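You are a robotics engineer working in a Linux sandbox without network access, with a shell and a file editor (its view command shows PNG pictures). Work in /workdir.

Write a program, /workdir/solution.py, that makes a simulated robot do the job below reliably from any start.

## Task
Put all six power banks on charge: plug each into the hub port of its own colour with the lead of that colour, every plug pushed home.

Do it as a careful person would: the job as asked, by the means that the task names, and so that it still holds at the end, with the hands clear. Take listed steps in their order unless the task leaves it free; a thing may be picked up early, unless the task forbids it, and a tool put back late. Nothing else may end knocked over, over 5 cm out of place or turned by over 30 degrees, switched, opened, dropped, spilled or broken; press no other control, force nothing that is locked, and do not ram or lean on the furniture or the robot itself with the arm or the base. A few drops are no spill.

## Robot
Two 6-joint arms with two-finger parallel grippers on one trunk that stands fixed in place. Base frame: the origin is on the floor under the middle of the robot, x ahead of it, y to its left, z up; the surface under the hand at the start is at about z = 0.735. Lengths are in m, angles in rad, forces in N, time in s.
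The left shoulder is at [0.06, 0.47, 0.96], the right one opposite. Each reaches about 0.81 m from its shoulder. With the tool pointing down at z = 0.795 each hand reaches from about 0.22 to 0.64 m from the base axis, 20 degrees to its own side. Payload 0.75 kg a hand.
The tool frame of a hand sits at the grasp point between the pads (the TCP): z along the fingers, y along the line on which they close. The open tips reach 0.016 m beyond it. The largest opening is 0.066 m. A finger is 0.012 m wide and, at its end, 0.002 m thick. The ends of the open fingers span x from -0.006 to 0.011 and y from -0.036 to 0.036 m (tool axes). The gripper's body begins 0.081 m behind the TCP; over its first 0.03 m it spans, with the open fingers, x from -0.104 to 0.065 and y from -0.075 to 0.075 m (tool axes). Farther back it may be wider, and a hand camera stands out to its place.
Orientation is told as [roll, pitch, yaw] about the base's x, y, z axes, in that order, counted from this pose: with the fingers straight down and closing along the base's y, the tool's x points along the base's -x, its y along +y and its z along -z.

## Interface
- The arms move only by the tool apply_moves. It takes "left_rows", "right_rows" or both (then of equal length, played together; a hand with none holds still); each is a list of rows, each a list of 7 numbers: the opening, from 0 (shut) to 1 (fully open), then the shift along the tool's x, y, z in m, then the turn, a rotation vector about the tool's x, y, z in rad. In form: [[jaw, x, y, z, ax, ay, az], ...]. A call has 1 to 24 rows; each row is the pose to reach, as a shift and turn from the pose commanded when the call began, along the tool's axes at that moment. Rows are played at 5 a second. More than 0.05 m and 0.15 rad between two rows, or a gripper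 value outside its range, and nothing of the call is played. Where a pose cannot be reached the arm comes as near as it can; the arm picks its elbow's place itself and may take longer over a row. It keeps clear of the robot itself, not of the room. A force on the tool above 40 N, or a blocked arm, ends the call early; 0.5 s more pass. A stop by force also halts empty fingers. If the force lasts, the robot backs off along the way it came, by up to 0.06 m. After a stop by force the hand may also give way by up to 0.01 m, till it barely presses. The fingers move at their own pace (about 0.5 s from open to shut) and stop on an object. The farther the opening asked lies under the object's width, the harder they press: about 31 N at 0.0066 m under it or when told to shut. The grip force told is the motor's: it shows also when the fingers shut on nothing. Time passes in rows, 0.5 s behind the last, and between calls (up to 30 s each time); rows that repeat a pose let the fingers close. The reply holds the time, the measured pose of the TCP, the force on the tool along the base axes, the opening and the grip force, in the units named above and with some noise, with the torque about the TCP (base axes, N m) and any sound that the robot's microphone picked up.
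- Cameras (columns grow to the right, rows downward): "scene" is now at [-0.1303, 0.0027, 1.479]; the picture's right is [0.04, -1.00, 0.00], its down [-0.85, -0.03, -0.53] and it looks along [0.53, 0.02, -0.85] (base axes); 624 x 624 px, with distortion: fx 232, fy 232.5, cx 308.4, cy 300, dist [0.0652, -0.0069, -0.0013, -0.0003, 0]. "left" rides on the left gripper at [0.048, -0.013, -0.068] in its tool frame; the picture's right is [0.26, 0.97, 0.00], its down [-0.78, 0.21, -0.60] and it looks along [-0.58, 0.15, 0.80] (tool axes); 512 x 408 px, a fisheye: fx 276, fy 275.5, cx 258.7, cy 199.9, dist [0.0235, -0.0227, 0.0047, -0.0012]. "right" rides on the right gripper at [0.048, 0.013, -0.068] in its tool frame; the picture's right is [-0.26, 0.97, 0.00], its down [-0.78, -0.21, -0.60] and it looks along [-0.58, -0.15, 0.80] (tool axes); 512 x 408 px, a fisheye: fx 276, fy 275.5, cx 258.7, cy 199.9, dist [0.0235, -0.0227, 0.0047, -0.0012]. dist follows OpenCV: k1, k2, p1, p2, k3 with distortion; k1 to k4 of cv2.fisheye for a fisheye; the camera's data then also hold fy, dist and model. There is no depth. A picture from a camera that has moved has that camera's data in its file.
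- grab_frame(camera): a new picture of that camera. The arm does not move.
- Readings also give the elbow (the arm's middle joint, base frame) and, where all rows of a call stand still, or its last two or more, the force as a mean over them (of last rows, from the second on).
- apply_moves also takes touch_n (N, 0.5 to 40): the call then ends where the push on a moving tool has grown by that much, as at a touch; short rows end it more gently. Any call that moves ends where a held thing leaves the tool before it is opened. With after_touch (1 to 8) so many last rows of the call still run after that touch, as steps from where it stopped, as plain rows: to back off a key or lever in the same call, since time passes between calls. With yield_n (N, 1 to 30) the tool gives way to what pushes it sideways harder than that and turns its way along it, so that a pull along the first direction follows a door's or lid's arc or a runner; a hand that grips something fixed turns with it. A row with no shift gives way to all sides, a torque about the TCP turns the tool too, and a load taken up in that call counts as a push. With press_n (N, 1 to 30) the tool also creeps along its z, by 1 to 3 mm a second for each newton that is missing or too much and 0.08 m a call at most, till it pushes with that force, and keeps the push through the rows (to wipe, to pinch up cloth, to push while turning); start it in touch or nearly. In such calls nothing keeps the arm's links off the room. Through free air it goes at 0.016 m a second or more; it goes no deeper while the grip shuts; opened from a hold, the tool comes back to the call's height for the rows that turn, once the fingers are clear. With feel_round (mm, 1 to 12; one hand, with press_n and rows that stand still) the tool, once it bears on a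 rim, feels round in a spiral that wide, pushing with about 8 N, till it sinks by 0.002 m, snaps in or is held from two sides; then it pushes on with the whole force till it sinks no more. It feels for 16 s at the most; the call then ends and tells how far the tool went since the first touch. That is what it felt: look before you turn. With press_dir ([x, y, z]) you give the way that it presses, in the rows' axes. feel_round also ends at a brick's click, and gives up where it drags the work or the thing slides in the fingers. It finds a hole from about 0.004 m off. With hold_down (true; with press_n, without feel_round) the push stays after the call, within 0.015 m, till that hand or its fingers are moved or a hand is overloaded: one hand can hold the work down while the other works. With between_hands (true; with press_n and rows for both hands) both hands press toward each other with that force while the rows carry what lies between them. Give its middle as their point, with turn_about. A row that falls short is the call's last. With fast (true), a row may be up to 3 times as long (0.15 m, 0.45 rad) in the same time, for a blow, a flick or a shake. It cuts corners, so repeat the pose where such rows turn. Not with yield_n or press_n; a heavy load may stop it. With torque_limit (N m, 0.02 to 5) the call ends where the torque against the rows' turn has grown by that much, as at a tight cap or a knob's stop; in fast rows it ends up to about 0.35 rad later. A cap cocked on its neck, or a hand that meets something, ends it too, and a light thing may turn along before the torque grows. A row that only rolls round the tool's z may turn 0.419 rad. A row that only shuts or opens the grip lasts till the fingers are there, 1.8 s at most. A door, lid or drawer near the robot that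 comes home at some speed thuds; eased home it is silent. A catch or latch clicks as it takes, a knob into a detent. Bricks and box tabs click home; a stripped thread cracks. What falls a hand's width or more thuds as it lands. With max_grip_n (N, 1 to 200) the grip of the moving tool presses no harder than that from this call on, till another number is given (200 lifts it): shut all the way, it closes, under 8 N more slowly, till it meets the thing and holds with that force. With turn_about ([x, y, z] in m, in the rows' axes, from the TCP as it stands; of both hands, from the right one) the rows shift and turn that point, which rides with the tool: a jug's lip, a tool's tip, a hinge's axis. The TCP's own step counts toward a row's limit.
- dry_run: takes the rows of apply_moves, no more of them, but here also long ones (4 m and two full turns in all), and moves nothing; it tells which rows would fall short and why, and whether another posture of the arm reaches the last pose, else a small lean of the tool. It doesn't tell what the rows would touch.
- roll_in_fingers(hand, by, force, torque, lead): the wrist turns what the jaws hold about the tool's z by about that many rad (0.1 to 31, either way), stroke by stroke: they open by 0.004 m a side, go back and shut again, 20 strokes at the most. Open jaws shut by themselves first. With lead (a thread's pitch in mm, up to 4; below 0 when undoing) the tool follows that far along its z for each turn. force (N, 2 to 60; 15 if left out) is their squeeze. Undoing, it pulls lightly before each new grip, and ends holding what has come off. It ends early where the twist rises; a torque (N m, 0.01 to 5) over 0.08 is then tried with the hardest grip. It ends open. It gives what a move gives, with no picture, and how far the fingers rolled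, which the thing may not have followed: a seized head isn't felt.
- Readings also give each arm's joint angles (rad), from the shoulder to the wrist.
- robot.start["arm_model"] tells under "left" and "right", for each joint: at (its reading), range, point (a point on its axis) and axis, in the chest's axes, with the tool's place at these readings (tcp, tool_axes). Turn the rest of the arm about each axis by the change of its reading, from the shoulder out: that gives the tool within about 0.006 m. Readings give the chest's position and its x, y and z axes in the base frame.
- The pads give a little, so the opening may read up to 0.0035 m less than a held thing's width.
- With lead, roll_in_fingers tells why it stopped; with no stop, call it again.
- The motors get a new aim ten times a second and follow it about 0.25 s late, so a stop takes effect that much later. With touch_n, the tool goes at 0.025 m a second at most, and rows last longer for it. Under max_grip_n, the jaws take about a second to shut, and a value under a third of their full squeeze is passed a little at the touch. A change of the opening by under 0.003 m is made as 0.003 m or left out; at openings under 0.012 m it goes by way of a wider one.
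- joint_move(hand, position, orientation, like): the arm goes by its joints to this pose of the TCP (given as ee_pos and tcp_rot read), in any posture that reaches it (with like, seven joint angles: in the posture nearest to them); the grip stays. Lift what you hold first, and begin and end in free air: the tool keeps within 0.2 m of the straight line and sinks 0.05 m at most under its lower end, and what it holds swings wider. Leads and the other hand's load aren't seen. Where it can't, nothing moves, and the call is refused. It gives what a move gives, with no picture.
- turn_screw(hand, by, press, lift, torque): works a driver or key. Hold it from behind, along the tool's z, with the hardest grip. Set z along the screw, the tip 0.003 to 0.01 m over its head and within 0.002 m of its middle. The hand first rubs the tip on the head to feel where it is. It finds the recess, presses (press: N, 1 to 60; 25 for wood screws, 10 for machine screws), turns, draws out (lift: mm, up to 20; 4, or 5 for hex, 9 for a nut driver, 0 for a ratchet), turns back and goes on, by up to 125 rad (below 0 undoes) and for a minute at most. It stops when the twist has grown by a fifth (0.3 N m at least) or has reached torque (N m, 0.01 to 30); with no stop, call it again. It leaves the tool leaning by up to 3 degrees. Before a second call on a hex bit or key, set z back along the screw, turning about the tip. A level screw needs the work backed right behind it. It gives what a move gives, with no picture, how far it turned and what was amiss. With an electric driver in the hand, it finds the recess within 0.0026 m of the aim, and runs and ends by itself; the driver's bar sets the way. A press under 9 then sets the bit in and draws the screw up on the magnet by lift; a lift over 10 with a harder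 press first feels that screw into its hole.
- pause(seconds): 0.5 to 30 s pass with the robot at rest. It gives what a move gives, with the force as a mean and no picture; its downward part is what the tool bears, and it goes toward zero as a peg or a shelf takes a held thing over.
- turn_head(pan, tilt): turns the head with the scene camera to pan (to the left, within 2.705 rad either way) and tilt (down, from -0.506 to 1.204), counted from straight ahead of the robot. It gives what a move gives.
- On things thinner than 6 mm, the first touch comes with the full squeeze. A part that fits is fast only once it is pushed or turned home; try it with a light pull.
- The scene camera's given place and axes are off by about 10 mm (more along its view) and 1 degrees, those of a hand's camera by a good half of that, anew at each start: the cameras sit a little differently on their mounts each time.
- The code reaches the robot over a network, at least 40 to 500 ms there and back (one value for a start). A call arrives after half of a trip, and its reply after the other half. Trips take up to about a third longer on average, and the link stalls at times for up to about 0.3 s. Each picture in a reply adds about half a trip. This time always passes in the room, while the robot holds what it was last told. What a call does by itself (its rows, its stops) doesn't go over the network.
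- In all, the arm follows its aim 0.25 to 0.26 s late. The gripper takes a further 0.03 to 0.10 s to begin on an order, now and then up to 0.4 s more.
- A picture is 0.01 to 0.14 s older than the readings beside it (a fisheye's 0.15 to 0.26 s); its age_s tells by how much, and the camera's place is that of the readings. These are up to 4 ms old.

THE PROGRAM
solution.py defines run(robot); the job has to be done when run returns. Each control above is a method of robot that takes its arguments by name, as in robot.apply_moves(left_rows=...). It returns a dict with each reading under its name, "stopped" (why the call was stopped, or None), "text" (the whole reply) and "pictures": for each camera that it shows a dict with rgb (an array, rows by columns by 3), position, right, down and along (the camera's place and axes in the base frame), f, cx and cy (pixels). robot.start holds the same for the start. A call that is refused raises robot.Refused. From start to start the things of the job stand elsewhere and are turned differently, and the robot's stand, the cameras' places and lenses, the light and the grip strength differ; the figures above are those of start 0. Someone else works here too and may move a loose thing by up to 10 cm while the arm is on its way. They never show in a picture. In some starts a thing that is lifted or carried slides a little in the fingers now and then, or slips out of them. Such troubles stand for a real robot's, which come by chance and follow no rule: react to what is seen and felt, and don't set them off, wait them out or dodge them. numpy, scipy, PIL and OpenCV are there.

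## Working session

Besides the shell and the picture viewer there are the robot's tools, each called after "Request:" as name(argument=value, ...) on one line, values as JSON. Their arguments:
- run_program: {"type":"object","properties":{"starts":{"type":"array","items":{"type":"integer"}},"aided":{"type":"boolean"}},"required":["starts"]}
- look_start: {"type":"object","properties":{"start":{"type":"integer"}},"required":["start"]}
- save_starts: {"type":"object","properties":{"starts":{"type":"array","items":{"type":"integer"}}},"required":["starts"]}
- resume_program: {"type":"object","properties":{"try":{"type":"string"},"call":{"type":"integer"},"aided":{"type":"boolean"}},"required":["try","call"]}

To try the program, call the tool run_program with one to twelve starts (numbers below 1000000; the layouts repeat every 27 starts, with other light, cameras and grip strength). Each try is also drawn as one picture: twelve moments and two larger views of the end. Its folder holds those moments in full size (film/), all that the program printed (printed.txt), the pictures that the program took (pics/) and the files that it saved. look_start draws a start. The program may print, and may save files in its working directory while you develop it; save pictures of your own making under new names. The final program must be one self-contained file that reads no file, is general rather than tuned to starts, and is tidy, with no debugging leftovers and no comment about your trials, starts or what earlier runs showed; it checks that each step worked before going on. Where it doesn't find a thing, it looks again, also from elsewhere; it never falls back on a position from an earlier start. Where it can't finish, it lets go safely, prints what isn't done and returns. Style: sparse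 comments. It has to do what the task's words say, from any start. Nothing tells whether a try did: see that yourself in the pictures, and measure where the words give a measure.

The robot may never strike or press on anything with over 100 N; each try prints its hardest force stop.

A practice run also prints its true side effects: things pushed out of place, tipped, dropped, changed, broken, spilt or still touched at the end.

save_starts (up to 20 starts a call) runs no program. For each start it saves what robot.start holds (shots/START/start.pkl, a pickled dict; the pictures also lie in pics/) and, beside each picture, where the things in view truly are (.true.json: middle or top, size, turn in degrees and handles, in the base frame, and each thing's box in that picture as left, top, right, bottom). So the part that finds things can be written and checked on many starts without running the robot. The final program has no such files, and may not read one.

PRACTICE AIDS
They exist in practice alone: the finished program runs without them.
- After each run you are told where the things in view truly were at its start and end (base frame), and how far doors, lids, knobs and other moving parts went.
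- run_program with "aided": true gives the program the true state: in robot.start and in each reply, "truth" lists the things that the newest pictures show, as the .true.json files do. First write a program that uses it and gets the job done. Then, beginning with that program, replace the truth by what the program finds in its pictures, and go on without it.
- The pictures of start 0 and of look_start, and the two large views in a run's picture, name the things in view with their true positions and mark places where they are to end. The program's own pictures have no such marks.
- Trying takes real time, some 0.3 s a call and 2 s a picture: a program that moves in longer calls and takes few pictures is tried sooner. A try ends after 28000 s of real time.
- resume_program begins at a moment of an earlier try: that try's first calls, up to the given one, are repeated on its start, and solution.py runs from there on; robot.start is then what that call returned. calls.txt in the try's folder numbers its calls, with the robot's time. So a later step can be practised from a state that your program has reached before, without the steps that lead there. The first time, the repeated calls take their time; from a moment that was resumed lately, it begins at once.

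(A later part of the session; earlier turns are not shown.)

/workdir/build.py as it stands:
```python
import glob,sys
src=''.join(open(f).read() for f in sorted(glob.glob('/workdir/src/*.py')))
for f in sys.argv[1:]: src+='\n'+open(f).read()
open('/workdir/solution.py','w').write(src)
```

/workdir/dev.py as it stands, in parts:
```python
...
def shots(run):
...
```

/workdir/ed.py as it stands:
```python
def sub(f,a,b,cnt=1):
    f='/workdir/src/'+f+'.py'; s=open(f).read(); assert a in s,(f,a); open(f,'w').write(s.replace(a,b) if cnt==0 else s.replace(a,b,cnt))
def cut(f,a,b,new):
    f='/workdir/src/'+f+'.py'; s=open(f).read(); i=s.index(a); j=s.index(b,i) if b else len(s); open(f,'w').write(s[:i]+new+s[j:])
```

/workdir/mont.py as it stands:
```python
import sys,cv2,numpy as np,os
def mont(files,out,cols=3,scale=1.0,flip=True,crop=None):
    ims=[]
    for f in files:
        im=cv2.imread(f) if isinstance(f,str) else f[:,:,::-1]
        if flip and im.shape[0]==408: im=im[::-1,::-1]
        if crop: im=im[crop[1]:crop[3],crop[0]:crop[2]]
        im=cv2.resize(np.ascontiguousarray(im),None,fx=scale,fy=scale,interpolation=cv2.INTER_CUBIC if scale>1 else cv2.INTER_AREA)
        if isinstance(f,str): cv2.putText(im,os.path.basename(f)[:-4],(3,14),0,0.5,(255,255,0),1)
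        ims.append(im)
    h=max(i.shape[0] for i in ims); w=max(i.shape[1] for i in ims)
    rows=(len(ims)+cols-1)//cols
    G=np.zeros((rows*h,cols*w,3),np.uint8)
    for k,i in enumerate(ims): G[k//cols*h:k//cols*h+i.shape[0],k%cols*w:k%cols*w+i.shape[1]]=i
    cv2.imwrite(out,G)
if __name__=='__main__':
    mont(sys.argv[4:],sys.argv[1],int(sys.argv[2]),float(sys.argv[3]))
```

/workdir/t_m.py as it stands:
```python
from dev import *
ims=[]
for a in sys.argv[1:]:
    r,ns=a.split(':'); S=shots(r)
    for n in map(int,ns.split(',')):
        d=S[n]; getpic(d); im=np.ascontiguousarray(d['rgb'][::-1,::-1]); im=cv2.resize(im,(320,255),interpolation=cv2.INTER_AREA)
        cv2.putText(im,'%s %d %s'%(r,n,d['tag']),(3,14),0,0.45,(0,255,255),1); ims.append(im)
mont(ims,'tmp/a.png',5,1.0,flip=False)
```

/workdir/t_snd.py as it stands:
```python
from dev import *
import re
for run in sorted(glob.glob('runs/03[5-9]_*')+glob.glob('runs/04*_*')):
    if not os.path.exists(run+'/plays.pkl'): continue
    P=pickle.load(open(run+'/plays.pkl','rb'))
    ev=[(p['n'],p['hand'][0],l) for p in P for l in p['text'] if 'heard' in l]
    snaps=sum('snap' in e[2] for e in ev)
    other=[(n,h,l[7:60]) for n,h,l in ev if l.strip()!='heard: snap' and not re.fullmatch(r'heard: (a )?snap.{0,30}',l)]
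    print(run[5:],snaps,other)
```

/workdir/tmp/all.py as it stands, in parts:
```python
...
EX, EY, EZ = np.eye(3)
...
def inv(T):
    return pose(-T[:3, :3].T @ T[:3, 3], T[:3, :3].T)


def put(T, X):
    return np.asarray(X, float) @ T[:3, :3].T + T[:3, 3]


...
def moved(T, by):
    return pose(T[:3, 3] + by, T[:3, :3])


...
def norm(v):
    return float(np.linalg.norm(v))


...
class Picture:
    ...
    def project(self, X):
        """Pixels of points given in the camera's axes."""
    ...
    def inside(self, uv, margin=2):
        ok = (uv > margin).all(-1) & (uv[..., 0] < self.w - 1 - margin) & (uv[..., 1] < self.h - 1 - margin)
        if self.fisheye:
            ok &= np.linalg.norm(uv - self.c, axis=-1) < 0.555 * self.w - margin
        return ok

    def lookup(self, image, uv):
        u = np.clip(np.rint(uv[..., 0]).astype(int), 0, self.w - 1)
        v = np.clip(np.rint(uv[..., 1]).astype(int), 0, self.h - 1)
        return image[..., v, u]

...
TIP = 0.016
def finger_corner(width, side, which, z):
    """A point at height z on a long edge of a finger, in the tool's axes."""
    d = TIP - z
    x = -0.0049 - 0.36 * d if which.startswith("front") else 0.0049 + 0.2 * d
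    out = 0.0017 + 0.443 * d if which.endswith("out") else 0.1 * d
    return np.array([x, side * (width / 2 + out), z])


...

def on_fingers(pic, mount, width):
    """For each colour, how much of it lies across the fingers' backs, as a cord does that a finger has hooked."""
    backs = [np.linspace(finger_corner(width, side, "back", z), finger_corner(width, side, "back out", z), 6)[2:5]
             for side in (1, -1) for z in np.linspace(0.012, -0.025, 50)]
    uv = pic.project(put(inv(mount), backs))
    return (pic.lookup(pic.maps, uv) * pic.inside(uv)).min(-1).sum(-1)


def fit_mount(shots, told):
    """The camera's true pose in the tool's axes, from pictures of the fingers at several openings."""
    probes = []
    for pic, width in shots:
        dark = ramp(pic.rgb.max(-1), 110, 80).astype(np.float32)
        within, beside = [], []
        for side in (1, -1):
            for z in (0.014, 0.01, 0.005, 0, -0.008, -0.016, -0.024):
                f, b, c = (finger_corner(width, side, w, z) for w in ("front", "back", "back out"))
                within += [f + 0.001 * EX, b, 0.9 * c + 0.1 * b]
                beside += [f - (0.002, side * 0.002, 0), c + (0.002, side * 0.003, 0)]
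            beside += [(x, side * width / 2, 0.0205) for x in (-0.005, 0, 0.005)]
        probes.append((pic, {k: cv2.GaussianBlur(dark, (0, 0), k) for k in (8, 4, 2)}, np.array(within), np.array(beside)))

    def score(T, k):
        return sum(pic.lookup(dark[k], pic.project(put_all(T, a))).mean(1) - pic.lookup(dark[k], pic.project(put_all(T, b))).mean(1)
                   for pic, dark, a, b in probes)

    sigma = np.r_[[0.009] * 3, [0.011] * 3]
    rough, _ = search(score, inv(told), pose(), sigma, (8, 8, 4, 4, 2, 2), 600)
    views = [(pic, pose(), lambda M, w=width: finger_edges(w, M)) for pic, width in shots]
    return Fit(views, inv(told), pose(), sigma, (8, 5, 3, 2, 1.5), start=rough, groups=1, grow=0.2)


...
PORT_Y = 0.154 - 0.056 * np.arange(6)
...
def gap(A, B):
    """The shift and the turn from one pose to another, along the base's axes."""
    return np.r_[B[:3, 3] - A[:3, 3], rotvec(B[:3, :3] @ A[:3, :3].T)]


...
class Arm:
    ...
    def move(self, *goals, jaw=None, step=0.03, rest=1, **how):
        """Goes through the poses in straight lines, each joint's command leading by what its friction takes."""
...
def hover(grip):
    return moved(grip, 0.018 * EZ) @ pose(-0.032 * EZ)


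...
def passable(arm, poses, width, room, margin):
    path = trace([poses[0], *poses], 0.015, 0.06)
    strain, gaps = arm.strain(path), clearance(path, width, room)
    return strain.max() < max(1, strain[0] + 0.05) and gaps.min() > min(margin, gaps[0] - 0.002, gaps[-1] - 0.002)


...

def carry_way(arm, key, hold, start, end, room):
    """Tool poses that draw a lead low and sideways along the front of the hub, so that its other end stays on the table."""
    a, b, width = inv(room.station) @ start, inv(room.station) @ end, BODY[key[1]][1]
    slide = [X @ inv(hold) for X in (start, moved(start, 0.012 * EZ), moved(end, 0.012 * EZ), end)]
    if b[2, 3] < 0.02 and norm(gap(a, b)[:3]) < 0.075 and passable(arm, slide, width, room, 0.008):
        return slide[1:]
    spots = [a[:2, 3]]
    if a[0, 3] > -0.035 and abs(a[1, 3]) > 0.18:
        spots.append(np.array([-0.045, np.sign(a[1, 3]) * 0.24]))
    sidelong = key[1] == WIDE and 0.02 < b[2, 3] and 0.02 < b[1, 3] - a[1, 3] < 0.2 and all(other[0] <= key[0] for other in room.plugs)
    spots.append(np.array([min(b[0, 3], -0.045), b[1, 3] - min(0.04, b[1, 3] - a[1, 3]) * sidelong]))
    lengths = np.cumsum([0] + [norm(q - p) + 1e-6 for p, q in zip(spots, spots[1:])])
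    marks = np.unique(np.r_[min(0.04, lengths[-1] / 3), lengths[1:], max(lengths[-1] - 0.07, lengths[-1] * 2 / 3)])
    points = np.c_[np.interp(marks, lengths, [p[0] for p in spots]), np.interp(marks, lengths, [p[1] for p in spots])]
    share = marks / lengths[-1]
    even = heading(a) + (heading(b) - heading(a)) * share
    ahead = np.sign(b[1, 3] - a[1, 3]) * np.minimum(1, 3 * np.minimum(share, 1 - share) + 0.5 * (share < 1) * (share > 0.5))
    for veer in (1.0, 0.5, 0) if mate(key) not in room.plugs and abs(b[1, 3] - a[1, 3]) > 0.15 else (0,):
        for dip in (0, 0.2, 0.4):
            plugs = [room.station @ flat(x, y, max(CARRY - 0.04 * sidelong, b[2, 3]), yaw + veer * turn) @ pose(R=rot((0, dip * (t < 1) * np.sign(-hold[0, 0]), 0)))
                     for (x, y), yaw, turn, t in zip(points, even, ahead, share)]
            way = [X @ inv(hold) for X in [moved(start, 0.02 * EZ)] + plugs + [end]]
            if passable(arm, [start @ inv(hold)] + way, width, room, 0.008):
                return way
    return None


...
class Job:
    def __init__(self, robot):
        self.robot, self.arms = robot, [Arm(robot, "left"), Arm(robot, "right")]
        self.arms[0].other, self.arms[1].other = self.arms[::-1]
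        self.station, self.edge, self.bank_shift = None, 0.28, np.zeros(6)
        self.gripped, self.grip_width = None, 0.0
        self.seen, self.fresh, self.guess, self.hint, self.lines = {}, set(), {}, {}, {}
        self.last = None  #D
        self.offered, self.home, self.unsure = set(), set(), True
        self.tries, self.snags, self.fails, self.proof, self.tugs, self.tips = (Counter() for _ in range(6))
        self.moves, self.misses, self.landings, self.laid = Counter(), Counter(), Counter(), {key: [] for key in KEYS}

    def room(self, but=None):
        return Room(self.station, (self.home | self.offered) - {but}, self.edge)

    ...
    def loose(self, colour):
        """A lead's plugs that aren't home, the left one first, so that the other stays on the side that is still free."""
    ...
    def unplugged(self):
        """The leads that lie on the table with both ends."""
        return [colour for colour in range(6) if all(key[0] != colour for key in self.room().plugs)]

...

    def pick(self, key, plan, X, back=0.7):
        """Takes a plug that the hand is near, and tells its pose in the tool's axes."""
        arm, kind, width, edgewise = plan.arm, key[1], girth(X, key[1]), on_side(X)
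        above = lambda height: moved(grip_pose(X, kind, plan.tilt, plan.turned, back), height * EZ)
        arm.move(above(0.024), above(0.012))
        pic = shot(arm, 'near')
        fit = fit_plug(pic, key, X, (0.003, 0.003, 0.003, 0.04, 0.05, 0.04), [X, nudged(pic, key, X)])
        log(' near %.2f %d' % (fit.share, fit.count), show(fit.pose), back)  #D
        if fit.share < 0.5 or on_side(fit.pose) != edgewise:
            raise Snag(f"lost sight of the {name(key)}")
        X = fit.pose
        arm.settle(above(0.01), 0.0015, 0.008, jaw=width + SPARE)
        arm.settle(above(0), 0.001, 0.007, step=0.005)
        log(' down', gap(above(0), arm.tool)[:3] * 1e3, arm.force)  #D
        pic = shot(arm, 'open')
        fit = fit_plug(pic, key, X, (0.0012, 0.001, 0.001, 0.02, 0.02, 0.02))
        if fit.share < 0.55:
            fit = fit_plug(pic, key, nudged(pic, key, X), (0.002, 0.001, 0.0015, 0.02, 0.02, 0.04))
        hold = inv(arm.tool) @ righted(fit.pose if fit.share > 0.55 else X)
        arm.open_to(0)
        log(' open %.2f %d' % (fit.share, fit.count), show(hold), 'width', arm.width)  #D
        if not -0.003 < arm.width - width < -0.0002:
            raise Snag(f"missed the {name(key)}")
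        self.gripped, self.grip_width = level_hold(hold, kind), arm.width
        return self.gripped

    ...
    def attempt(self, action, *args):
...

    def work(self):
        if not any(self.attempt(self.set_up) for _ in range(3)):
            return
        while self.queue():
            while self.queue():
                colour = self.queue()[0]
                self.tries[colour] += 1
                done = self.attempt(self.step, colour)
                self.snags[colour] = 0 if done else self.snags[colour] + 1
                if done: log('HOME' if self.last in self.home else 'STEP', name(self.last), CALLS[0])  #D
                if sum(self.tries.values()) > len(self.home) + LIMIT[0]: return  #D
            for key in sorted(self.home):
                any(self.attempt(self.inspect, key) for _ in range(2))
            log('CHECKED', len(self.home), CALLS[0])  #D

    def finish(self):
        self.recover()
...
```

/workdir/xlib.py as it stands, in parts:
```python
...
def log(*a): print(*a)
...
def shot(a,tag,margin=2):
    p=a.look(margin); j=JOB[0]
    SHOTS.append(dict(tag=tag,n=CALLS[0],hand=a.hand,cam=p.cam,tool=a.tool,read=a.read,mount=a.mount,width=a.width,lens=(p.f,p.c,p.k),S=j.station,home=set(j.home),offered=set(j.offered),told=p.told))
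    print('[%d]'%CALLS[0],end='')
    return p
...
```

```bash
cd /workdir; python3 - <<'E'
from ed import *
cut('b_hand','def on_fingers(','def fit_mount(','''def between_fingers(pic, mount, width):
    """For each colour, how much of it lies along the fingers' inner faces, as a cord does that a finger has hooked."""
    faces = [np.linspace(finger_corner(width, side, "front", z), finger_corner(width, side, "back", z), 6)[1:5]
             for side in (1, -1) for z in np.linspace(0.012, -0.04, 60)]
    uv = pic.project(put(inv(mount), faces))
    return (pic.lookup(pic.maps, uv) * pic.inside(uv)).max(-1).sum(-1)


''')
sub('f_plan','''def carry_way(''','''def sidelong_way(arm, goal, aside, room):
    """A way down to a pose that ends with a level move from the right, about so long; None if there is no room for it."""
    top, low = moved(hover(goal), 0.015 * EZ), moved(goal, 0.007 * EZ)
    shifts = np.outer((-aside, -0.7 * aside, -0.45 * aside), room.station[:3, 1])
    ways = [[top, moved(top, shift), moved(low, shift), low, goal] for shift in shifts]
    return next((way for way in ways if passable(arm, way, arm.width, room, 0.008)), None)


def carry_way(''')
sub('g_job','''    def pick(self, key, plan, X, back=0.7):
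''','''    def come_down(self, arm, key, goal):
        """Lowers the open hand and takes a picture.  Next to a finished lead it comes from the side, lest a finger get into its loop."""
        finished = [colour for colour in range(6) if not self.loose(colour)]
        x, y, _ = put(inv(self.station) @ goal, TIP * EZ)
        apart = min(PORT_Y[finished] - y, default=1)
        way_in = lambda aside: x < 0 and apart > 0.03 and key not in self.offered and sidelong_way(arm, goal, aside, self.room(key))
        way = apart < 0.115 and way_in(0.15 - apart) or [moved(goal, 0.012 * EZ), goal]
        for aside in (max(0.17 - apart, 0.05), max(0.2 - apart, 0.08), None):
            arm.move(*way, step=0.02 if len(way) > 2 else 0.03)
            pic = shot(arm, 'near')
            if len(way) > 2: log('NOTE sidestep %.3f %.3f' % (apart, norm(gap(*way[:2])[:3])), between_fingers(pic, arm.mount, arm.width)[finished])  #D
            if between_fingers(pic, arm.mount, arm.width)[finished].max(initial=0) < 3:
                break
            log('NOTE hooked %.3f' % apart, between_fingers(pic, arm.mount, arm.width)[finished])  #D
            self.hooked, way = True, aside and way_in(aside)
            if not way:
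                break
        return pic

    def pick(self, key, plan, X, back=0.7):
''')
sub('g_job','''        arm.move(above(0.024), above(0.012))
        pic = shot(arm, 'near')
''','''        pic = self.come_down(arm, key, above(0.012))
''')
sub('g_job','''        self.offered, self.home, self.unsure = set(), set(), True
''','''        self.offered, self.home, self.unsure, self.hooked = set(), set(), True, False
''')
sub('g_job','''    def work(self):
''','''    def check(self, keys):
        for key in sorted(keys):
            any(self.attempt(self.inspect, key) for _ in range(2))

    def work(self):
''')
sub('g_job','''                if sum(self.tries.values()) > len(self.home) + LIMIT[0]: return  #D
            for key in sorted(self.home):
                any(self.attempt(self.inspect, key) for _ in range(2))
''','''                if sum(self.tries.values()) > len(self.home) + LIMIT[0]: return  #D
                if self.hooked or not done and colour not in self.unplugged():
                    self.check(key for key in self.home if abs(key[0] - colour) == 1)
                self.hooked = False
            self.check(self.home)
''')
E
grep -n "sidelong" src/*.py; python3 build.py xlib.py; python3 lint.py
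```

```text
src/f_plan.py:71:def sidelong_way(arm, goal, aside, room):
src/f_plan.py:88:    sidelong = key[1] == WIDE and 0.02 < b[2, 3] and 0.02 < b[1, 3] - a[1, 3] < 0.2 and all(other[0] <= key[0] for other in room.plugs)
src/f_plan.py:89:    spots.append(np.array([min(b[0, 3], -0.045), b[1, 3] - min(0.04, b[1, 3] - a[1, 3]) * sidelong]))
src/f_plan.py:98:            plugs = [room.station @ flat(x, y, max(CARRY - 0.04 * sidelong, b[2, 3]), yaw + veer * turn) @ pose(R=rot((0, dip * (t < 1) * np.sign(-hold[0, 0]), 0)))
src/g_job.py:365:        way_in = lambda aside: x < 0 and apart > 0.03 and key not in self.offered and sidelong_way(arm, goal, aside, self.room(key))
undefined {}
unused ['run', 'SCENE']
set only []
no attr []
```

Request:
run_program(starts=[105,94,67,25,132,114,115,116])

```text
start 105: the program ran to its end; ended at 1192 s after 727 calls; force stops 0; side effects: none; picture: runs/047_start105/film.png
truly, at the start (base frame, m): short red lead middle [0.408, 0.266, 0.738]; wide red plug middle [0.492, 0.284, 0.739], turned -101.0 degrees; narrow red plug middle [0.485, 0.244, 0.739], turned -101.0 degrees; short yellow lead middle [0.23, -0.02, 0.737]; wide yellow plug middle [0.288, 0.042, 0.739], turned -57.0 degrees; narrow yellow plug middle [0.311, 0.009, 0.739], turned -57.0 degrees; short green lead middle [0.335, 0.239, 0.737]; wide green plug middle [0.419, 0.252, 0.739], turned -95.0 degrees; narrow green plug middle [0.416, 0.213, 0.739], turned -95.0 degrees; short blue lead middle [0.346, -0.412, 0.737]; wide blue plug middle [0.432, -0.414, 0.739], turned -105.0 degrees; narrow blue plug middle [0.422, -0.452, 0.739], turned -105.0 degrees; short pink lead middle [0.451, -0.477, 0.737]; wide pink plug middle [0.535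, -0.452, 0.739], turned -107.0 degrees; narrow pink plug middle [0.525, -0.49, 0.739], turned -107.0 degrees; short white lead middle [0.263, -0.361, 0.737]
truly, at the end (base frame, m): short red lead middle [0.349, 0.034, 0.766]; wide red plug middle [0.386, 0.07, 0.763], turned -91.0 degrees; narrow red plug middle [0.437, 0.041, 0.808], turned -91.0 degrees; short yellow lead middle [0.334, -0.018, 0.78]; wide yellow plug middle [0.385, 0.013, 0.763], turned -91.0 degrees; narrow yellow plug middle [0.436, -0.016, 0.808], turned -91.0 degrees; short green lead middle [0.333, -0.073, 0.782]; wide green plug middle [0.384, -0.043, 0.763], turned -91.0 degrees; narrow green plug middle [0.436, -0.072, 0.808], turned -91.0 degrees; short blue lead middle [0.332, -0.129, 0.779]; wide blue plug middle [0.383, -0.099, 0.763], turned -91.0 degrees; narrow blue plug middle [0.434, -0.128, 0.808], turned -91.0 degrees; short pink lead middle [0.352, -0.185, 0.772]; wide pink plug middle [0.382, -0.155, 0.763], turned -91.0 degrees; narrow pink plug middle [0.434, -0.183, 0.809], turned -92.0 degrees; short white lead middle [0.331, -0.244, 0.784]
 [ 0.4 -0.  -1.1]
[720]  seat s 88 0.99 p 53 0.93 [-0.3 -0.3  0.1] [-0.1  0.8  0.6]
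[722]  seat s 52 0.98 p 54 0.95 [-0.4 -0.   0.1] [ 0.1  0.  -0.3]
CHECKED 12 722
                                                                                                                                                                                                                                                                                                                                                                                                                                                                                                                                                                                                                                                                                                                                                                                                                                                                                                                                                                                                                                                                                                                                                                                                                                                                                                                                                                                                                                                                                                                                                                                                                                                                                                                                                                                                                                                                                                                                                                                                                                                                                                                                                                                                                                                                                                                                                                                            
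RESULT 12 home; tries 18 missing

start 94: the program ran to its end; ended at 1246 s after 752 calls; force stops 0; side effects: none; picture: runs/047_start94/film.png
truly, at the start (base frame, m): short red lead middle [0.454, 0.266, 0.737]; wide red plug middle [0.525, 0.314, 0.739], turned -70.0 degrees; narrow red plug middle [0.539, 0.276, 0.739], turned -70.0 degrees; short yellow lead middle [0.403, 0.163, 0.737]; wide yellow plug middle [0.479, 0.202, 0.739], turned -76.0 degrees; narrow yellow plug middle [0.489, 0.163, 0.739], turned -76.0 degrees; short green lead middle [0.27, 0.337, 0.737]; wide green plug middle [0.355, 0.326, 0.739], turned -111.0 degrees; narrow green plug middle [0.341, 0.288, 0.739], turned -111.0 degrees; short blue lead middle [0.428, -0.458, 0.737]; wide blue plug middle [0.497, -0.408, 0.739], turned -68.0 degrees; narrow blue plug middle [0.513, -0.445, 0.739], turned -68.0 degrees; short pink lead middle [0.454, -0.528, 0.737]; wide pink plug middle [0.536, -0.504, 0.739], turned -88.0 degrees; narrow pink plug middle [0.538, -0.544, 0.739], turned -88.0 degrees; short white lead middle [0.313, -0.322, 0.737]
truly, at the end (base frame, m): short red lead middle [0.354, 0.055, 0.78]; wide red plug middle [0.41, 0.077, 0.763], turned -100.0 degrees; narrow red plug middle [0.456, 0.04, 0.808], turned -100.0 degrees; short yellow lead middle [0.344, 0.0, 0.782]; wide yellow plug middle [0.4, 0.022, 0.763], turned -100.0 degrees; narrow yellow plug middle [0.446, -0.015, 0.808], turned -100.0 degrees; short green lead middle [0.336, -0.056, 0.777]; wide green plug middle [0.39, -0.033, 0.763], turned -100.0 degrees; narrow green plug middle [0.436, -0.071, 0.808], turned -100.0 degrees; short blue lead middle [0.325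, -0.112, 0.778]; wide blue plug middle [0.381, -0.089, 0.763], turned -100.0 degrees; narrow blue plug middle [0.426, -0.125, 0.808], turned -98.0 degrees; short pink lead middle [0.315, -0.165, 0.778]; wide pink plug middle [0.371, -0.144, 0.763], turned -100.0 degrees; narrow pink plug middle [0.415, -0.179, 0.808], turned -100.0 degrees; short white lead middle [0.307, -0.226, 0.779]
 [-0.2 -0.6 -0.2]
[745]  seat s 83 0.91 p 59 0.91 [-0.7  0.   0.1] [-0.4  0.3 -0.2]
[747]  seat s 56 0.98 p 47 0.89 [-0.9  0.1  0.1] [-0.3  1.1 -0.2]
CHECKED 12 747
                                                                                                                                                                                                                                                                                                                                                                                                                                                                                                                                                                                                                                                                                                                                                                                                                                                                                                                                                                                                                                                                                                                                                                                                                                                                                                                                                                                                                                                                                                                                                                                                                                                                                                                                                                                                                                                                                                                    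                                                                                                                                                                                                                                                                                                                                                                                                                                                                        
RESULT 12 home; tries 19 missing

start 67: the program ran to its end; ended at 1261 s after 758 calls; force stops 0; side effects: none; picture: runs/047_start67/film.png
truly, at the start (base frame, m): short red lead middle [0.454, 0.266, 0.737]; wide red plug middle [0.525, 0.314, 0.739], turned -70.0 degrees; narrow red plug middle [0.539, 0.276, 0.739], turned -70.0 degrees; short yellow lead middle [0.403, 0.163, 0.737]; wide yellow plug middle [0.479, 0.202, 0.739], turned -76.0 degrees; narrow yellow plug middle [0.489, 0.163, 0.739], turned -76.0 degrees; short green lead middle [0.27, 0.337, 0.737]; wide green plug middle [0.355, 0.326, 0.739], turned -111.0 degrees; narrow green plug middle [0.341, 0.288, 0.739], turned -111.0 degrees; short blue lead middle [0.428, -0.458, 0.737]; wide blue plug middle [0.497, -0.408, 0.739], turned -68.0 degrees; narrow blue plug middle [0.513, -0.445, 0.739], turned -68.0 degrees; short pink lead middle [0.454, -0.528, 0.737]; wide pink plug middle [0.536, -0.504, 0.739], turned -88.0 degrees; narrow pink plug middle [0.538, -0.544, 0.739], turned -88.0 degrees; short white lead middle [0.313, -0.322, 0.737]
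truly, at the end (base frame, m): short red lead middle [0.354, 0.054, 0.779]; wide red plug middle [0.41, 0.077, 0.763], turned -100.0 degrees; narrow red plug middle [0.455, 0.04, 0.808], turned -99.0 degrees; short yellow lead middle [0.344, -0.001, 0.782]; wide yellow plug middle [0.4, 0.022, 0.763], turned -100.0 degrees; narrow yellow plug middle [0.446, -0.015, 0.808], turned -100.0 degrees; short green lead middle [0.339, -0.051, 0.766]; wide green plug middle [0.39, -0.033, 0.763], turned -100.0 degrees; narrow green plug middle [0.436, -0.07, 0.808], turned -100.0 degrees; short blue lead middle [0.328, -0.108, 0.769]; wide blue plug middle [0.38, -0.089, 0.763], turned -100.0 degrees; narrow blue plug middle [0.426, -0.124, 0.808], turned -100.0 degrees; short pink lead middle [0.315, -0.167, 0.779]; wide pink plug middle [0.371, -0.144, 0.763], turned -100.0 degrees; narrow pink plug middle [0.415, -0.18, 0.808], turned -100.0 degrees; short white lead middle [0.306, -0.224, 0.781]
 [-0.1 -0.2 -0.5]
[751]  seat s 97 0.87 p 53 0.85 [-0.4  0.1  0.1] [-0.3  0.5 -0.1]
[753]  seat s 48 0.92 p 44 0.85 [-0.5  0.3  0.1] [-0.3  1.  -0.4]
CHECKED 12 753
                                                                                                                                                                                                                                                                                                                                                                                                                                                                                                                                                                                                                                                                                                                                                                                                                                                                                                                                                                                                                                                                                                                                                                                                                                                                         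                                                                                                                                                                                                                                                                                                                                                                                                                                                                                                                                                                                                                                                                                                                                                                                                                                                                                                                                                                                                                                                                                                                   
RESULT 12 home; tries 20 missing

start 25: the program ran to its end; ended at 1371 s after 748 calls; force stops 0; side effects: none; picture: runs/047_start25/film.png
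truly, at the start (base frame, m): short red lead middle [0.55, 0.27, 0.738]; wide red plug middle [0.609, 0.33, 0.739], turned -53.0 degrees; narrow red plug middle [0.633, 0.298, 0.739], turned -53.0 degrees; short yellow lead middle [0.443, 0.254, 0.737]; wide yellow plug middle [0.528, 0.266, 0.739], turned -95.0 degrees; narrow yellow plug middle [0.525, 0.226, 0.739], turned -95.0 degrees; short green lead middle [0.416, 0.374, 0.737]; wide green plug middle [0.502, 0.372, 0.739], turned -105.0 degrees; narrow green plug middle [0.492, 0.333, 0.739], turned -105.0 degrees; short blue lead middle [0.503, -0.307, 0.738]; wide blue plug middle [0.586, -0.28, 0.739], turned -89.0 degrees; narrow blue plug middle [0.587, -0.32, 0.739], turned -89.0 degrees; short pink lead middle [0.494, -0.455, 0.737]; wide pink plug middle [0.562, -0.403, 0.739], turned -66.0 degrees; narrow pink plug middle [0.578, -0.439, 0.739], turned -66.0 degrees; short white lead middle [0.439, -0.301, 0.737]
truly, at the end (base frame, m): short red lead middle [0.391, 0.104, 0.783]; wide red plug middle [0.447, 0.122, 0.763], turned -99.0 degrees; narrow red plug middle [0.493, 0.086, 0.808], turned -99.0 degrees; short yellow lead middle [0.383, 0.045, 0.779]; wide yellow plug middle [0.438, 0.067, 0.763], turned -99.0 degrees; narrow yellow plug middle [0.484, 0.032, 0.808], turned -99.0 degrees; short green lead middle [0.373, -0.011, 0.781]; wide green plug middle [0.429, 0.012, 0.763], turned -99.0 degrees; narrow green plug middle [0.475, -0.024, 0.808], turned -99.0 degrees; short blue lead middle [0.364, -0.07, 0.781]; wide blue plug middle [0.42, -0.044, 0.763], turned -99.0 degrees; narrow blue plug middle [0.465, -0.08, 0.808], turned -99.0 degrees; short pink lead middle [0.356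, -0.122, 0.78]; wide pink plug middle [0.411, -0.099, 0.763], turned -99.0 degrees; narrow pink plug middle [0.457, -0.134, 0.808], turned -99.0 degrees; short white lead middle [0.347, -0.179, 0.782]
 [ 0.1  0.  -0.3]
[741]  seat s 84 0.91 p 62 0.94 [-0.4  0.   0.2] [-0.2  0.8 -0.1]
[743]  seat s 48 1.00 p 47 0.89 [-0.5  0.2  0.3] [-0.4  1.1 -0.3]
CHECKED 12 743
                                                                                                                                                                                                                                                                                                                                                                                                                                                                                                                                                                                                                                                                                                                                                                                                                                                                                                                                                                                                                                                                                                                                                                                                                                                                                                                                                                                                                                                                                                                                                                                                                                                                                                                                                                                                                                                                                                                                                                                                                                                                                                                 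                                                                                                                                                                                                                                                                           
RESULT 12 home; tries 18 missing

start 132: the program ran to its end; ended at 1408 s after 737 calls; force stops 0; side effects: none; picture: runs/047_start132/film.png
truly, at the start (base frame, m): short red lead middle [0.408, 0.266, 0.738]; wide red plug middle [0.492, 0.284, 0.739], turned -101.0 degrees; narrow red plug middle [0.485, 0.244, 0.739], turned -101.0 degrees; short yellow lead middle [0.23, -0.02, 0.737]; wide yellow plug middle [0.288, 0.042, 0.739], turned -57.0 degrees; narrow yellow plug middle [0.311, 0.009, 0.739], turned -57.0 degrees; short green lead middle [0.335, 0.239, 0.737]; wide green plug middle [0.419, 0.252, 0.739], turned -95.0 degrees; narrow green plug middle [0.416, 0.212, 0.739], turned -95.0 degrees; short blue lead middle [0.346, -0.412, 0.737]; wide blue plug middle [0.431, -0.414, 0.739], turned -105.0 degrees; narrow blue plug middle [0.422, -0.453, 0.739], turned -105.0 degrees; short pink lead middle [0.45, -0.477, 0.737]; wide pink plug middle [0.535, -0.452, 0.739], turned -107.0 degrees; narrow pink plug middle [0.525, -0.491, 0.739], turned -107.0 degrees; short white lead middle [0.263, -0.361, 0.737]
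truly, at the end (base frame, m): short red lead middle [0.349, 0.034, 0.766]; wide red plug middle [0.387, 0.069, 0.763], turned -91.0 degrees; narrow red plug middle [0.438, 0.041, 0.808], turned -91.0 degrees; short yellow lead middle [0.335, -0.018, 0.78]; wide yellow plug middle [0.386, 0.013, 0.763], turned -91.0 degrees; narrow yellow plug middle [0.436, -0.015, 0.808], turned -91.0 degrees; short green lead middle [0.333, -0.072, 0.784]; wide green plug middle [0.385, -0.043, 0.763], turned -92.0 degrees; narrow green plug middle [0.436, -0.072, 0.808], turned -91.0 degrees; short blue lead middle [0.332, -0.13, 0.78]; wide blue plug middle [0.384, -0.099, 0.763], turned -91.0 degrees; narrow blue plug middle [0.435, -0.128, 0.808], turned -91.0 degrees; short pink lead middle [0.35, -0.185, 0.776]; wide pink plug middle [0.383, -0.155, 0.763], turned -91.0 degrees; narrow pink plug middle [0.434, -0.183, 0.809], turned -92.0 degrees; short white lead middle [0.331, -0.245, 0.784]
 [ 0.3  0.5 -1.7]
[730]  seat s 75 0.94 p 56 0.95 [-0.4  0.2  0.1] [-0.3  0.4  0.7]
[732]  seat s 43 1.00 p 43 0.83 [-0.6  0.   0.1] [-0.2  0.6 -0.1]
CHECKED 12 732
                                                                                                                                                                                                                                                                                                                                                                                                                                                                                                                                                                                                                                                                                                                                                                                                                                                                                                                                                                                                                                                                                                                                                                                                                                                                              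                                                                                                                                                                                                                                                                                                                                                                                                                                                                                                                                                                                                                                                                                                                                                                                                                                                                                                                                                                                                                                                                                                              
RESULT 12 home; tries 18 missing

start 114: the program ran to its end; ended at 1221 s after 734 calls; force stops 0; side effects: none; picture: runs/047_start114/film.png
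truly, at the start (base frame, m): short red lead middle [0.55, 0.277, 0.737]; wide red plug middle [0.635, 0.275, 0.739], turned -105.0 degrees; narrow red plug middle [0.626, 0.236, 0.739], turned -105.0 degrees; short yellow lead middle [0.314, 0.142, 0.737]; wide yellow plug middle [0.399, 0.15, 0.739], turned -98.0 degrees; narrow yellow plug middle [0.394, 0.11, 0.739], turned -98.0 degrees; short green lead middle [0.484, 0.412, 0.737]; wide green plug middle [0.564, 0.442, 0.739], turned -83.0 degrees; narrow green plug middle [0.569, 0.402, 0.739], turned -83.0 degrees; short blue lead middle [0.467, -0.339, 0.737]; wide blue plug middle [0.551, -0.352, 0.739], turned -113.0 degrees; narrow blue plug middle [0.537, -0.389, 0.739], turned -113.0 degrees; short pink lead middle [0.549, -0.439, 0.737]; wide pink plug middle [0.634, -0.438, 0.739], turned -104.0 degrees; narrow pink plug middle [0.625, -0.477, 0.739], turned -104.0 degrees; short white lead middle [0.339, -0.267, 0.737]
truly, at the end (base frame, m): short red lead middle [0.433, 0.091, 0.779]; wide red plug middle [0.487, 0.116, 0.763], turned -97.0 degrees; narrow red plug middle [0.534, 0.081, 0.808], turned -97.0 degrees; short yellow lead middle [0.426, 0.036, 0.778]; wide yellow plug middle [0.48, 0.06, 0.763], turned -97.0 degrees; narrow yellow plug middle [0.527, 0.026, 0.808], turned -97.0 degrees; short green lead middle [0.418, -0.02, 0.781]; wide green plug middle [0.473, 0.005, 0.763], turned -97.0 degrees; narrow green plug middle [0.52, -0.03, 0.808], turned -97.0 degrees; short blue lead middle [0.411, -0.075, 0.779]; wide blue plug middle [0.466, -0.051, 0.763], turned -97.0 degrees; narrow blue plug middle [0.512, -0.085, 0.808], turned -98.0 degrees; short pink lead middle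 [0.404, -0.13, 0.779]; wide pink plug middle [0.459, -0.107, 0.763], turned -97.0 degrees; narrow pink plug middle [0.505, -0.141, 0.808], turned -98.0 degrees; short white lead middle [0.397, -0.189, 0.783]
 [-0.1 -0.2 -0.5]
[727]  seat s 83 0.91 p 61 0.94 [-0.3 -0.1  0.1] [-0.1  0.1  0.1]
[729]  seat s 53 0.96 p 46 0.88 [-0.3 -0.1  0.2] [-0.1  0.6 -0.2]
CHECKED 12 729
                                                                                                                                                                                                                                                                                                                                                                                                                                                                                                                                                                                                                                                                                                                                                                                                                                                                                                                                                                                                                                                                                                                                                                                                                                                                                                                                                                                                                                                                                                                                                                                                                                                                                                                                                                                                                                                                                                                                                                                                                                                                                                          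                                                                                                                                                                                                                                                                                  
RESULT 12 home; tries 18 missing

start 115: the program ran to its end; ended at 1200 s after 701 calls; force stops 0; side effects: none; picture: runs/047_start115/film.png
truly, at the start (base frame, m): short red lead middle [0.412, 0.268, 0.737]; wide red plug middle [0.478, 0.313, 0.739], turned -58.0 degrees; narrow red plug middle [0.5, 0.279, 0.739], turned -58.0 degrees; short yellow lead middle [0.339, 0.163, 0.737]; wide yellow plug middle [0.394, 0.228, 0.739], turned -53.0 degrees; narrow yellow plug middle [0.419, 0.197, 0.739], turned -53.0 degrees; short green lead middle [0.495, 0.264, 0.74]; wide green plug middle [0.567, 0.291, 0.739], turned -71.0 degrees; narrow green plug middle [0.581, 0.253, 0.739], turned -71.0 degrees; short blue lead middle [0.5, -0.295, 0.737]; wide blue plug middle [0.584, -0.28, 0.739], turned -94.0 degrees; narrow blue plug middle [0.582, -0.32, 0.739], turned -94.0 degrees; short pink lead middle [0.47, -0.451, 0.737]; wide pink plug middle [0.553, -0.429, 0.739], turned -89.0 degrees; narrow pink plug middle [0.554, -0.469, 0.739], turned -89.0 degrees; short white lead middle [0.301, -0.346, 0.737]
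truly, at the end (base frame, m): short red lead middle [0.327, 0.086, 0.787]; wide red plug middle [0.379, 0.106, 0.763], turned -88.0 degrees; narrow red plug middle [0.432, 0.079, 0.808], turned -87.0 degrees; short yellow lead middle [0.332, 0.016, 0.78]; wide yellow plug middle [0.381, 0.05, 0.763], turned -88.0 degrees; narrow yellow plug middle [0.434, 0.024, 0.808], turned -87.0 degrees; short green lead middle [0.333, -0.02, 0.781]; wide green plug middle [0.384, -0.006, 0.763], turned -88.0 degrees; narrow green plug middle [0.435, -0.032, 0.808], turned -88.0 degrees; short blue lead middle [0.336, -0.095, 0.778]; wide blue plug middle [0.386, -0.062, 0.763], turned -88.0 degrees; narrow blue plug middle [0.438, -0.088, 0.808], turned -88.0 degrees; short pink lead middle [0.338, -0.152, 0.781]; wide pink plug middle [0.388, -0.118, 0.763], turned -88.0 degrees; narrow pink plug middle [0.439, -0.144, 0.808], turned -88.0 degrees; short white lead middle [0.341, -0.21, 0.784]
 [-0.3 -1.2 -1. ]
[694]  seat s 92 0.94 p 53 0.90 [-0.6  0.1  0.1] [-0.3  1.4 -0.1]
[696]  seat s 52 0.98 p 41 0.79 [-0.4  0.3  0. ] [-0.1  0.5 -0.2]
CHECKED 12 696
                                                                                                                                                                                                                                                                                                                                                                                                                                                                                                                                                                                                                                                                                                                                                                                                                                                                                                                                                                                                                                                                                                                                                                                                                                                                                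                                                                                                                                                                                                                                                                                                                                                                                                                                                                                                                                                                                                                                                                                                                                                                                                                                                                                                                                                                                                                                                                                                            
RESULT 12 home; tries 17 missing

start 116: the program ran to its end; ended at 1283 s after 710 calls; force stops 0; side effects: none; picture: runs/047_start116/film.png
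truly, at the start (base frame, m): short red lead middle [0.506, 0.41, 0.737]; wide red plug middle [0.59, 0.427, 0.739], turned -92.0 degrees; narrow red plug middle [0.589, 0.387, 0.739], turned -92.0 degrees; short yellow lead middle [0.301, 0.288, 0.737]; wide yellow plug middle [0.386, 0.28, 0.739], turned -109.0 degrees; narrow yellow plug middle [0.374, 0.242, 0.739], turned -109.0 degrees; short green lead middle [0.36, 0.484, 0.737]; wide green plug middle [0.442, 0.51, 0.739], turned -86.0 degrees; narrow green plug middle [0.445, 0.47, 0.739], turned -86.0 degrees; short blue lead middle [0.418, -0.318, 0.737]; wide blue plug middle [0.487, -0.268, 0.739], turned -68.0 degrees; narrow blue plug middle [0.503, -0.304, 0.739], turned -68.0 degrees; short pink lead middle [0.441, -0.422, 0.737]; wide pink plug middle [0.512, -0.374, 0.739], turned -70.0 degrees; narrow pink plug middle [0.526, -0.412, 0.739], turned -70.0 degrees; short white lead middle [0.388, -0.208, 0.737]
truly, at the end (base frame, m): short red lead middle [0.412, 0.164, 0.778]; wide red plug middle [0.461, 0.199, 0.763], turned -88.0 degrees; narrow red plug middle [0.513, 0.174, 0.808], turned -87.0 degrees; short yellow lead middle [0.414, 0.109, 0.779]; wide yellow plug middle [0.464, 0.143, 0.763], turned -87.0 degrees; narrow yellow plug middle [0.517, 0.117, 0.808], turned -87.0 degrees; short green lead middle [0.418, 0.053, 0.779]; wide green plug middle [0.467, 0.087, 0.763], turned -87.0 degrees; narrow green plug middle [0.519, 0.061, 0.808], turned -87.0 degrees; short blue lead middle [0.42, -0.002, 0.779]; wide blue plug middle [0.469, 0.031, 0.763], turned -87.0 degrees; narrow blue plug middle [0.522, 0.006, 0.808], turned -87.0 degrees; short pink lead middle [0.423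, -0.06, 0.779]; wide pink plug middle [0.472, -0.025, 0.763], turned -87.0 degrees; narrow pink plug middle [0.525, -0.051, 0.808], turned -87.0 degrees; short white lead middle [0.426, -0.117, 0.784]
 [-0.2 -0.1 -0.6]
[703]  seat s 92 0.96 p 53 0.88 [-0.9 -0.1  0.1] [-0.   0.6 -0.3]
[705]  seat s 54 1.00 p 45 0.85 [-0.9  0.2  0.1] [-0.2  1.2 -0.2]
CHECKED 12 705
                                                                                                                                                                                                                                                                                                                                                                                                                                                                                                                                                                                                                                                                                                                                                                                                                                                                                                                                                                                                                                                                                                                                                                                                                                                                                                                                                                                                                                                                                                                                                                                                                                                                                                                                                                                                                                                                                                                                                                                                                                                                                                                 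                                                                                                                                                                                                                                                                           
RESULT 12 home; tries 18 missing
```

```bash
cd /workdir; python3 t_snd.py | grep ^047; grep -h "NOTE sidestep\|NOTE hooked\|trying again" runs/047*/printed.txt | cut -c1-150; python3 summ.py 047 -q | cut -c1-200 | head -40
```

```text
047_start105 12 []
047_start114 12 []
047_start115 12 []
047_start116 12 []
047_start132 12 []
047_start25 12 []
047_start67 12 []
047_start94 12 []
[424]NOTE sidestep 0.110 0.040 [0. 0. 0.]
[527]NOTE sidestep 0.082 0.068 [0. 0. 0. 0.]
[405]NOTE sidestep 0.114 0.036 [0. 0. 0.]
[214]NOTE sidestep 0.103 0.047 [0.]
[185]NOTE sidestep 0.099 0.051 [0.]
missed the green cord; trying again
[318]NOTE sidestep 0.115 0.035 [0. 0.]
[415]NOTE sidestep 0.113 0.037 [0. 0. 0.]
[515]NOTE sidestep 0.109 0.041 [0. 0. 0. 0.]
[426]NOTE sidestep 0.112 0.038 [0. 0. 0.]
[533]NOTE sidestep 0.085 0.065 [0. 0. 0. 0.]
[192]NOTE sidestep 0.102 0.048 [0.]
[405]NOTE sidestep 0.085 0.065 [0. 0. 0.]
[511]NOTE sidestep 0.092 0.058 [0. 0. 0. 0.]
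[287]the green cord is not where it was; trying again
[315]NOTE sidestep 0.085 0.065 [0. 0.]
[333]NOTE sidestep 0.101 0.049 [0. 0.]
[425]NOTE sidestep 0.105 0.045 [0. 0. 0.]
[525]NOTE sidestep 0.108 0.042 [0. 0. 0. 0.]
[298]the green cord is not where it was; trying again
[443]NOTE sidestep 0.105 0.045 [0. 0. 0.]
[544]NOTE sidestep 0.107 0.043 [0. 0. 0. 0.]
== 047_start105
 !! [24] EDGE [198. 198.]
 L55T  !! [37] NOTE yellow is in the lane of red
 L55T  !! [39] NOTE draw wide yellow plug 1.17 0.00 [44.8 39.9] bend [182.6 -48.7 737. ]
 !! [39] NOTE draw narrow yellow plug 0.98 0.00 [54.9 24.1] bend [182.6 -48.7 737. ]
[39] yN c0.98 r 0.45 RELAY: m1 n1 o.96 STEP yN
 L55T  !! [58] NOTE yellow is in the lane of red
 L56T [60] FERRY yellow right 28 [-50 -52] -0 0,-4 0.93 width 1.7 STEP yW
 L54T [87] FERRY red left 25 [-50 79] -0 -4,-4 0.97 width 1.4 STEP rW
 L56T [196] yW c2.01 r 0.45: m1 n.88 o.94 al2 push<9.5,1.1> al4 push<18.0,9.7>* seat(51,0.98,0.3) HOME yW
 L55T [290] FERRY green left 27 [-50 -33] -0 -5,-4 0.88 width 1.4 STEP gW
 L54T [393] FERRY blue right 27 [ -50 -104] -0 1,17 0.97 width 1.9 STEP bW
 L56T [420] bW c0.00 r 0.45: m1 !! [424] NOTE sidestep 0.110 0.040 [0. 0. 0.]
 n.87 o.86 al4 push<18.0,10.1>* seat(61,1.00,0.3) HOME bW
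 L52T [495] FERRY pink right 26 [ -50 -145] -0 -2,6 0.81 width 1.9 STEP pW
 L55T [523] pW c0.00 r 0.45: m.95 !! [527] NOTE sidestep 0.082 0.068 [0. 0. 0. 0.]
 n.86 o.88 al7 push<16.0,11.>* seat(61,1.00,0.1) HOME pW
 seat(65,1.00,-0.2) seat(49,0.96,-0.5) seat(48,0.92,0.1) seat(48,0.96,0.5) seat(62,1.00,-0.) seat(51,1.00,0.1) seat(63,1.00,0.) seat(51,1.00,-0.2) seat(63,1.00,-0.2) seat(51,1.00,-0.1) seat(53,0.93,-0
RESULT 12 home; tries 18 missing
== 047_start114
 !! [24] EDGE [302. 298.]
 L55T  !! [49] NOTE yellow is in the lane of red
 L55T [51] FERRY yellow left 27 [-65 -52] -0 -11,-1 0.99 width 1.4 STEP yW
 L53T [80] FERRY red left 26 [-50 64] -0 1,-1 0.78 width 1.7 STEP rW
[236] yN c0.44 l 0.65: m1 n.77 o.88 SLID al2 push<18.0,8.5>* seat(39,0.91,1.) HOME yN
 L54T [279] FERRY green left 27 [-80 -33] -0 -1,-11 0.91 width 2.0 STEP gW
 L56T [303] gW c0.18 l 0.55: m.89 n.83 o.76 SLID al3 push<16.0,8.4>* seat(50,0.88,-0.1) HOME gW
[341] gN c0.85 r 0.65: m.90 n.83 o.75 SLID al3 push<16.0,7.9>* seat(36,0.80,0.5) HOME gN
 L54T [375] FERRY blue right 27 [ -50 -104] -0 -2,9 0.94 width 1.4 STEP bW
 L55T [401] bW c0.00 r 0.45: m.99 !! [405] NOTE sidestep 0.114 0.036 [0. 0. 0.]
 n.93 o.87 al4 push<18.0,9.8>* seat(59,0.98,0.4) HOME bW
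 L53T  !! [474] NOTE white is in the lane of pink
 L55T [476] FERRY white right 27 [ -35 -276] -0 -5,5 0.92 width 2.0 STEP wW
 L52T [503] FERRY pink right 26 [ -50 -160] -0 0,8 0.95 width 2.2 STEP pW
 L55T [608] wW c0.08 r 0.45: m.85 n.82 o.85 al2 push<9.5,2.7> al2 push<18.0,5.6>* seat(61,0.94,-0.5) HOME wW
[664] wN c0.00 r 0.45: m.92 n.93 o.79 SLID al3 push<16.0,8.>* seat(43,0.84,0.1) HOME wN
 seat(63,1.00,-0.7) seat(50,1.00,-0.5) seat(64,1.00,0.1) seat(42,0.86,0.2) seat(61,0.97,0.) seat(45,0.92,-0.2) seat(65,1.00,0.1) seat(51,1.00,-1.1) seat(64,1.00,-0.2) seat(51,1.00,-1.4) seat(61,0.94,-
RESULT 12 home; tries 18 missing
== 047_start115
 !! [24] EDGE [250. 250.]
```

```bash
cd /workdir; python3 t_m.py 047_start105:523,525,527,531,534 047_start132:529,531,533 2>&1 | tail -2; python3 - <<'E'
from dev import *
for r,n in (('047_start105',527),('047_start132',533),('047_start94',214)):
    S=shots('/workdir/runs/'+r)
    print(r,[(k,S[k]['tag']) for k in S if abs(k-n)<12])
E
grep -l "0.085 0.065" runs/047*/printed.txt
```

```text
      ~^^^
KeyError: 531
047_start105 [(523, 'glance'), (525, 'mid'), (527, 'near'), (532, 'open'), (535, 'entry'), (538, 'brace')]
047_start132 [(529, 'glance'), (531, 'mid'), (533, 'near'), (538, 'open'), (541, 'entry'), (544, 'brace')]
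047_start94 [(215, 'seat'), (219, 'glance'), (222, 'mid'), (224, 'near')]
runs/047_start132/printed.txt
runs/047_start25/printed.txt
runs/047_start67/printed.txt
```

```bash
cd /workdir; python3 t_m.py 047_start105:523,525,527,532,535 047_start132:529,531,533,538,541
```

```text
(no output)
```

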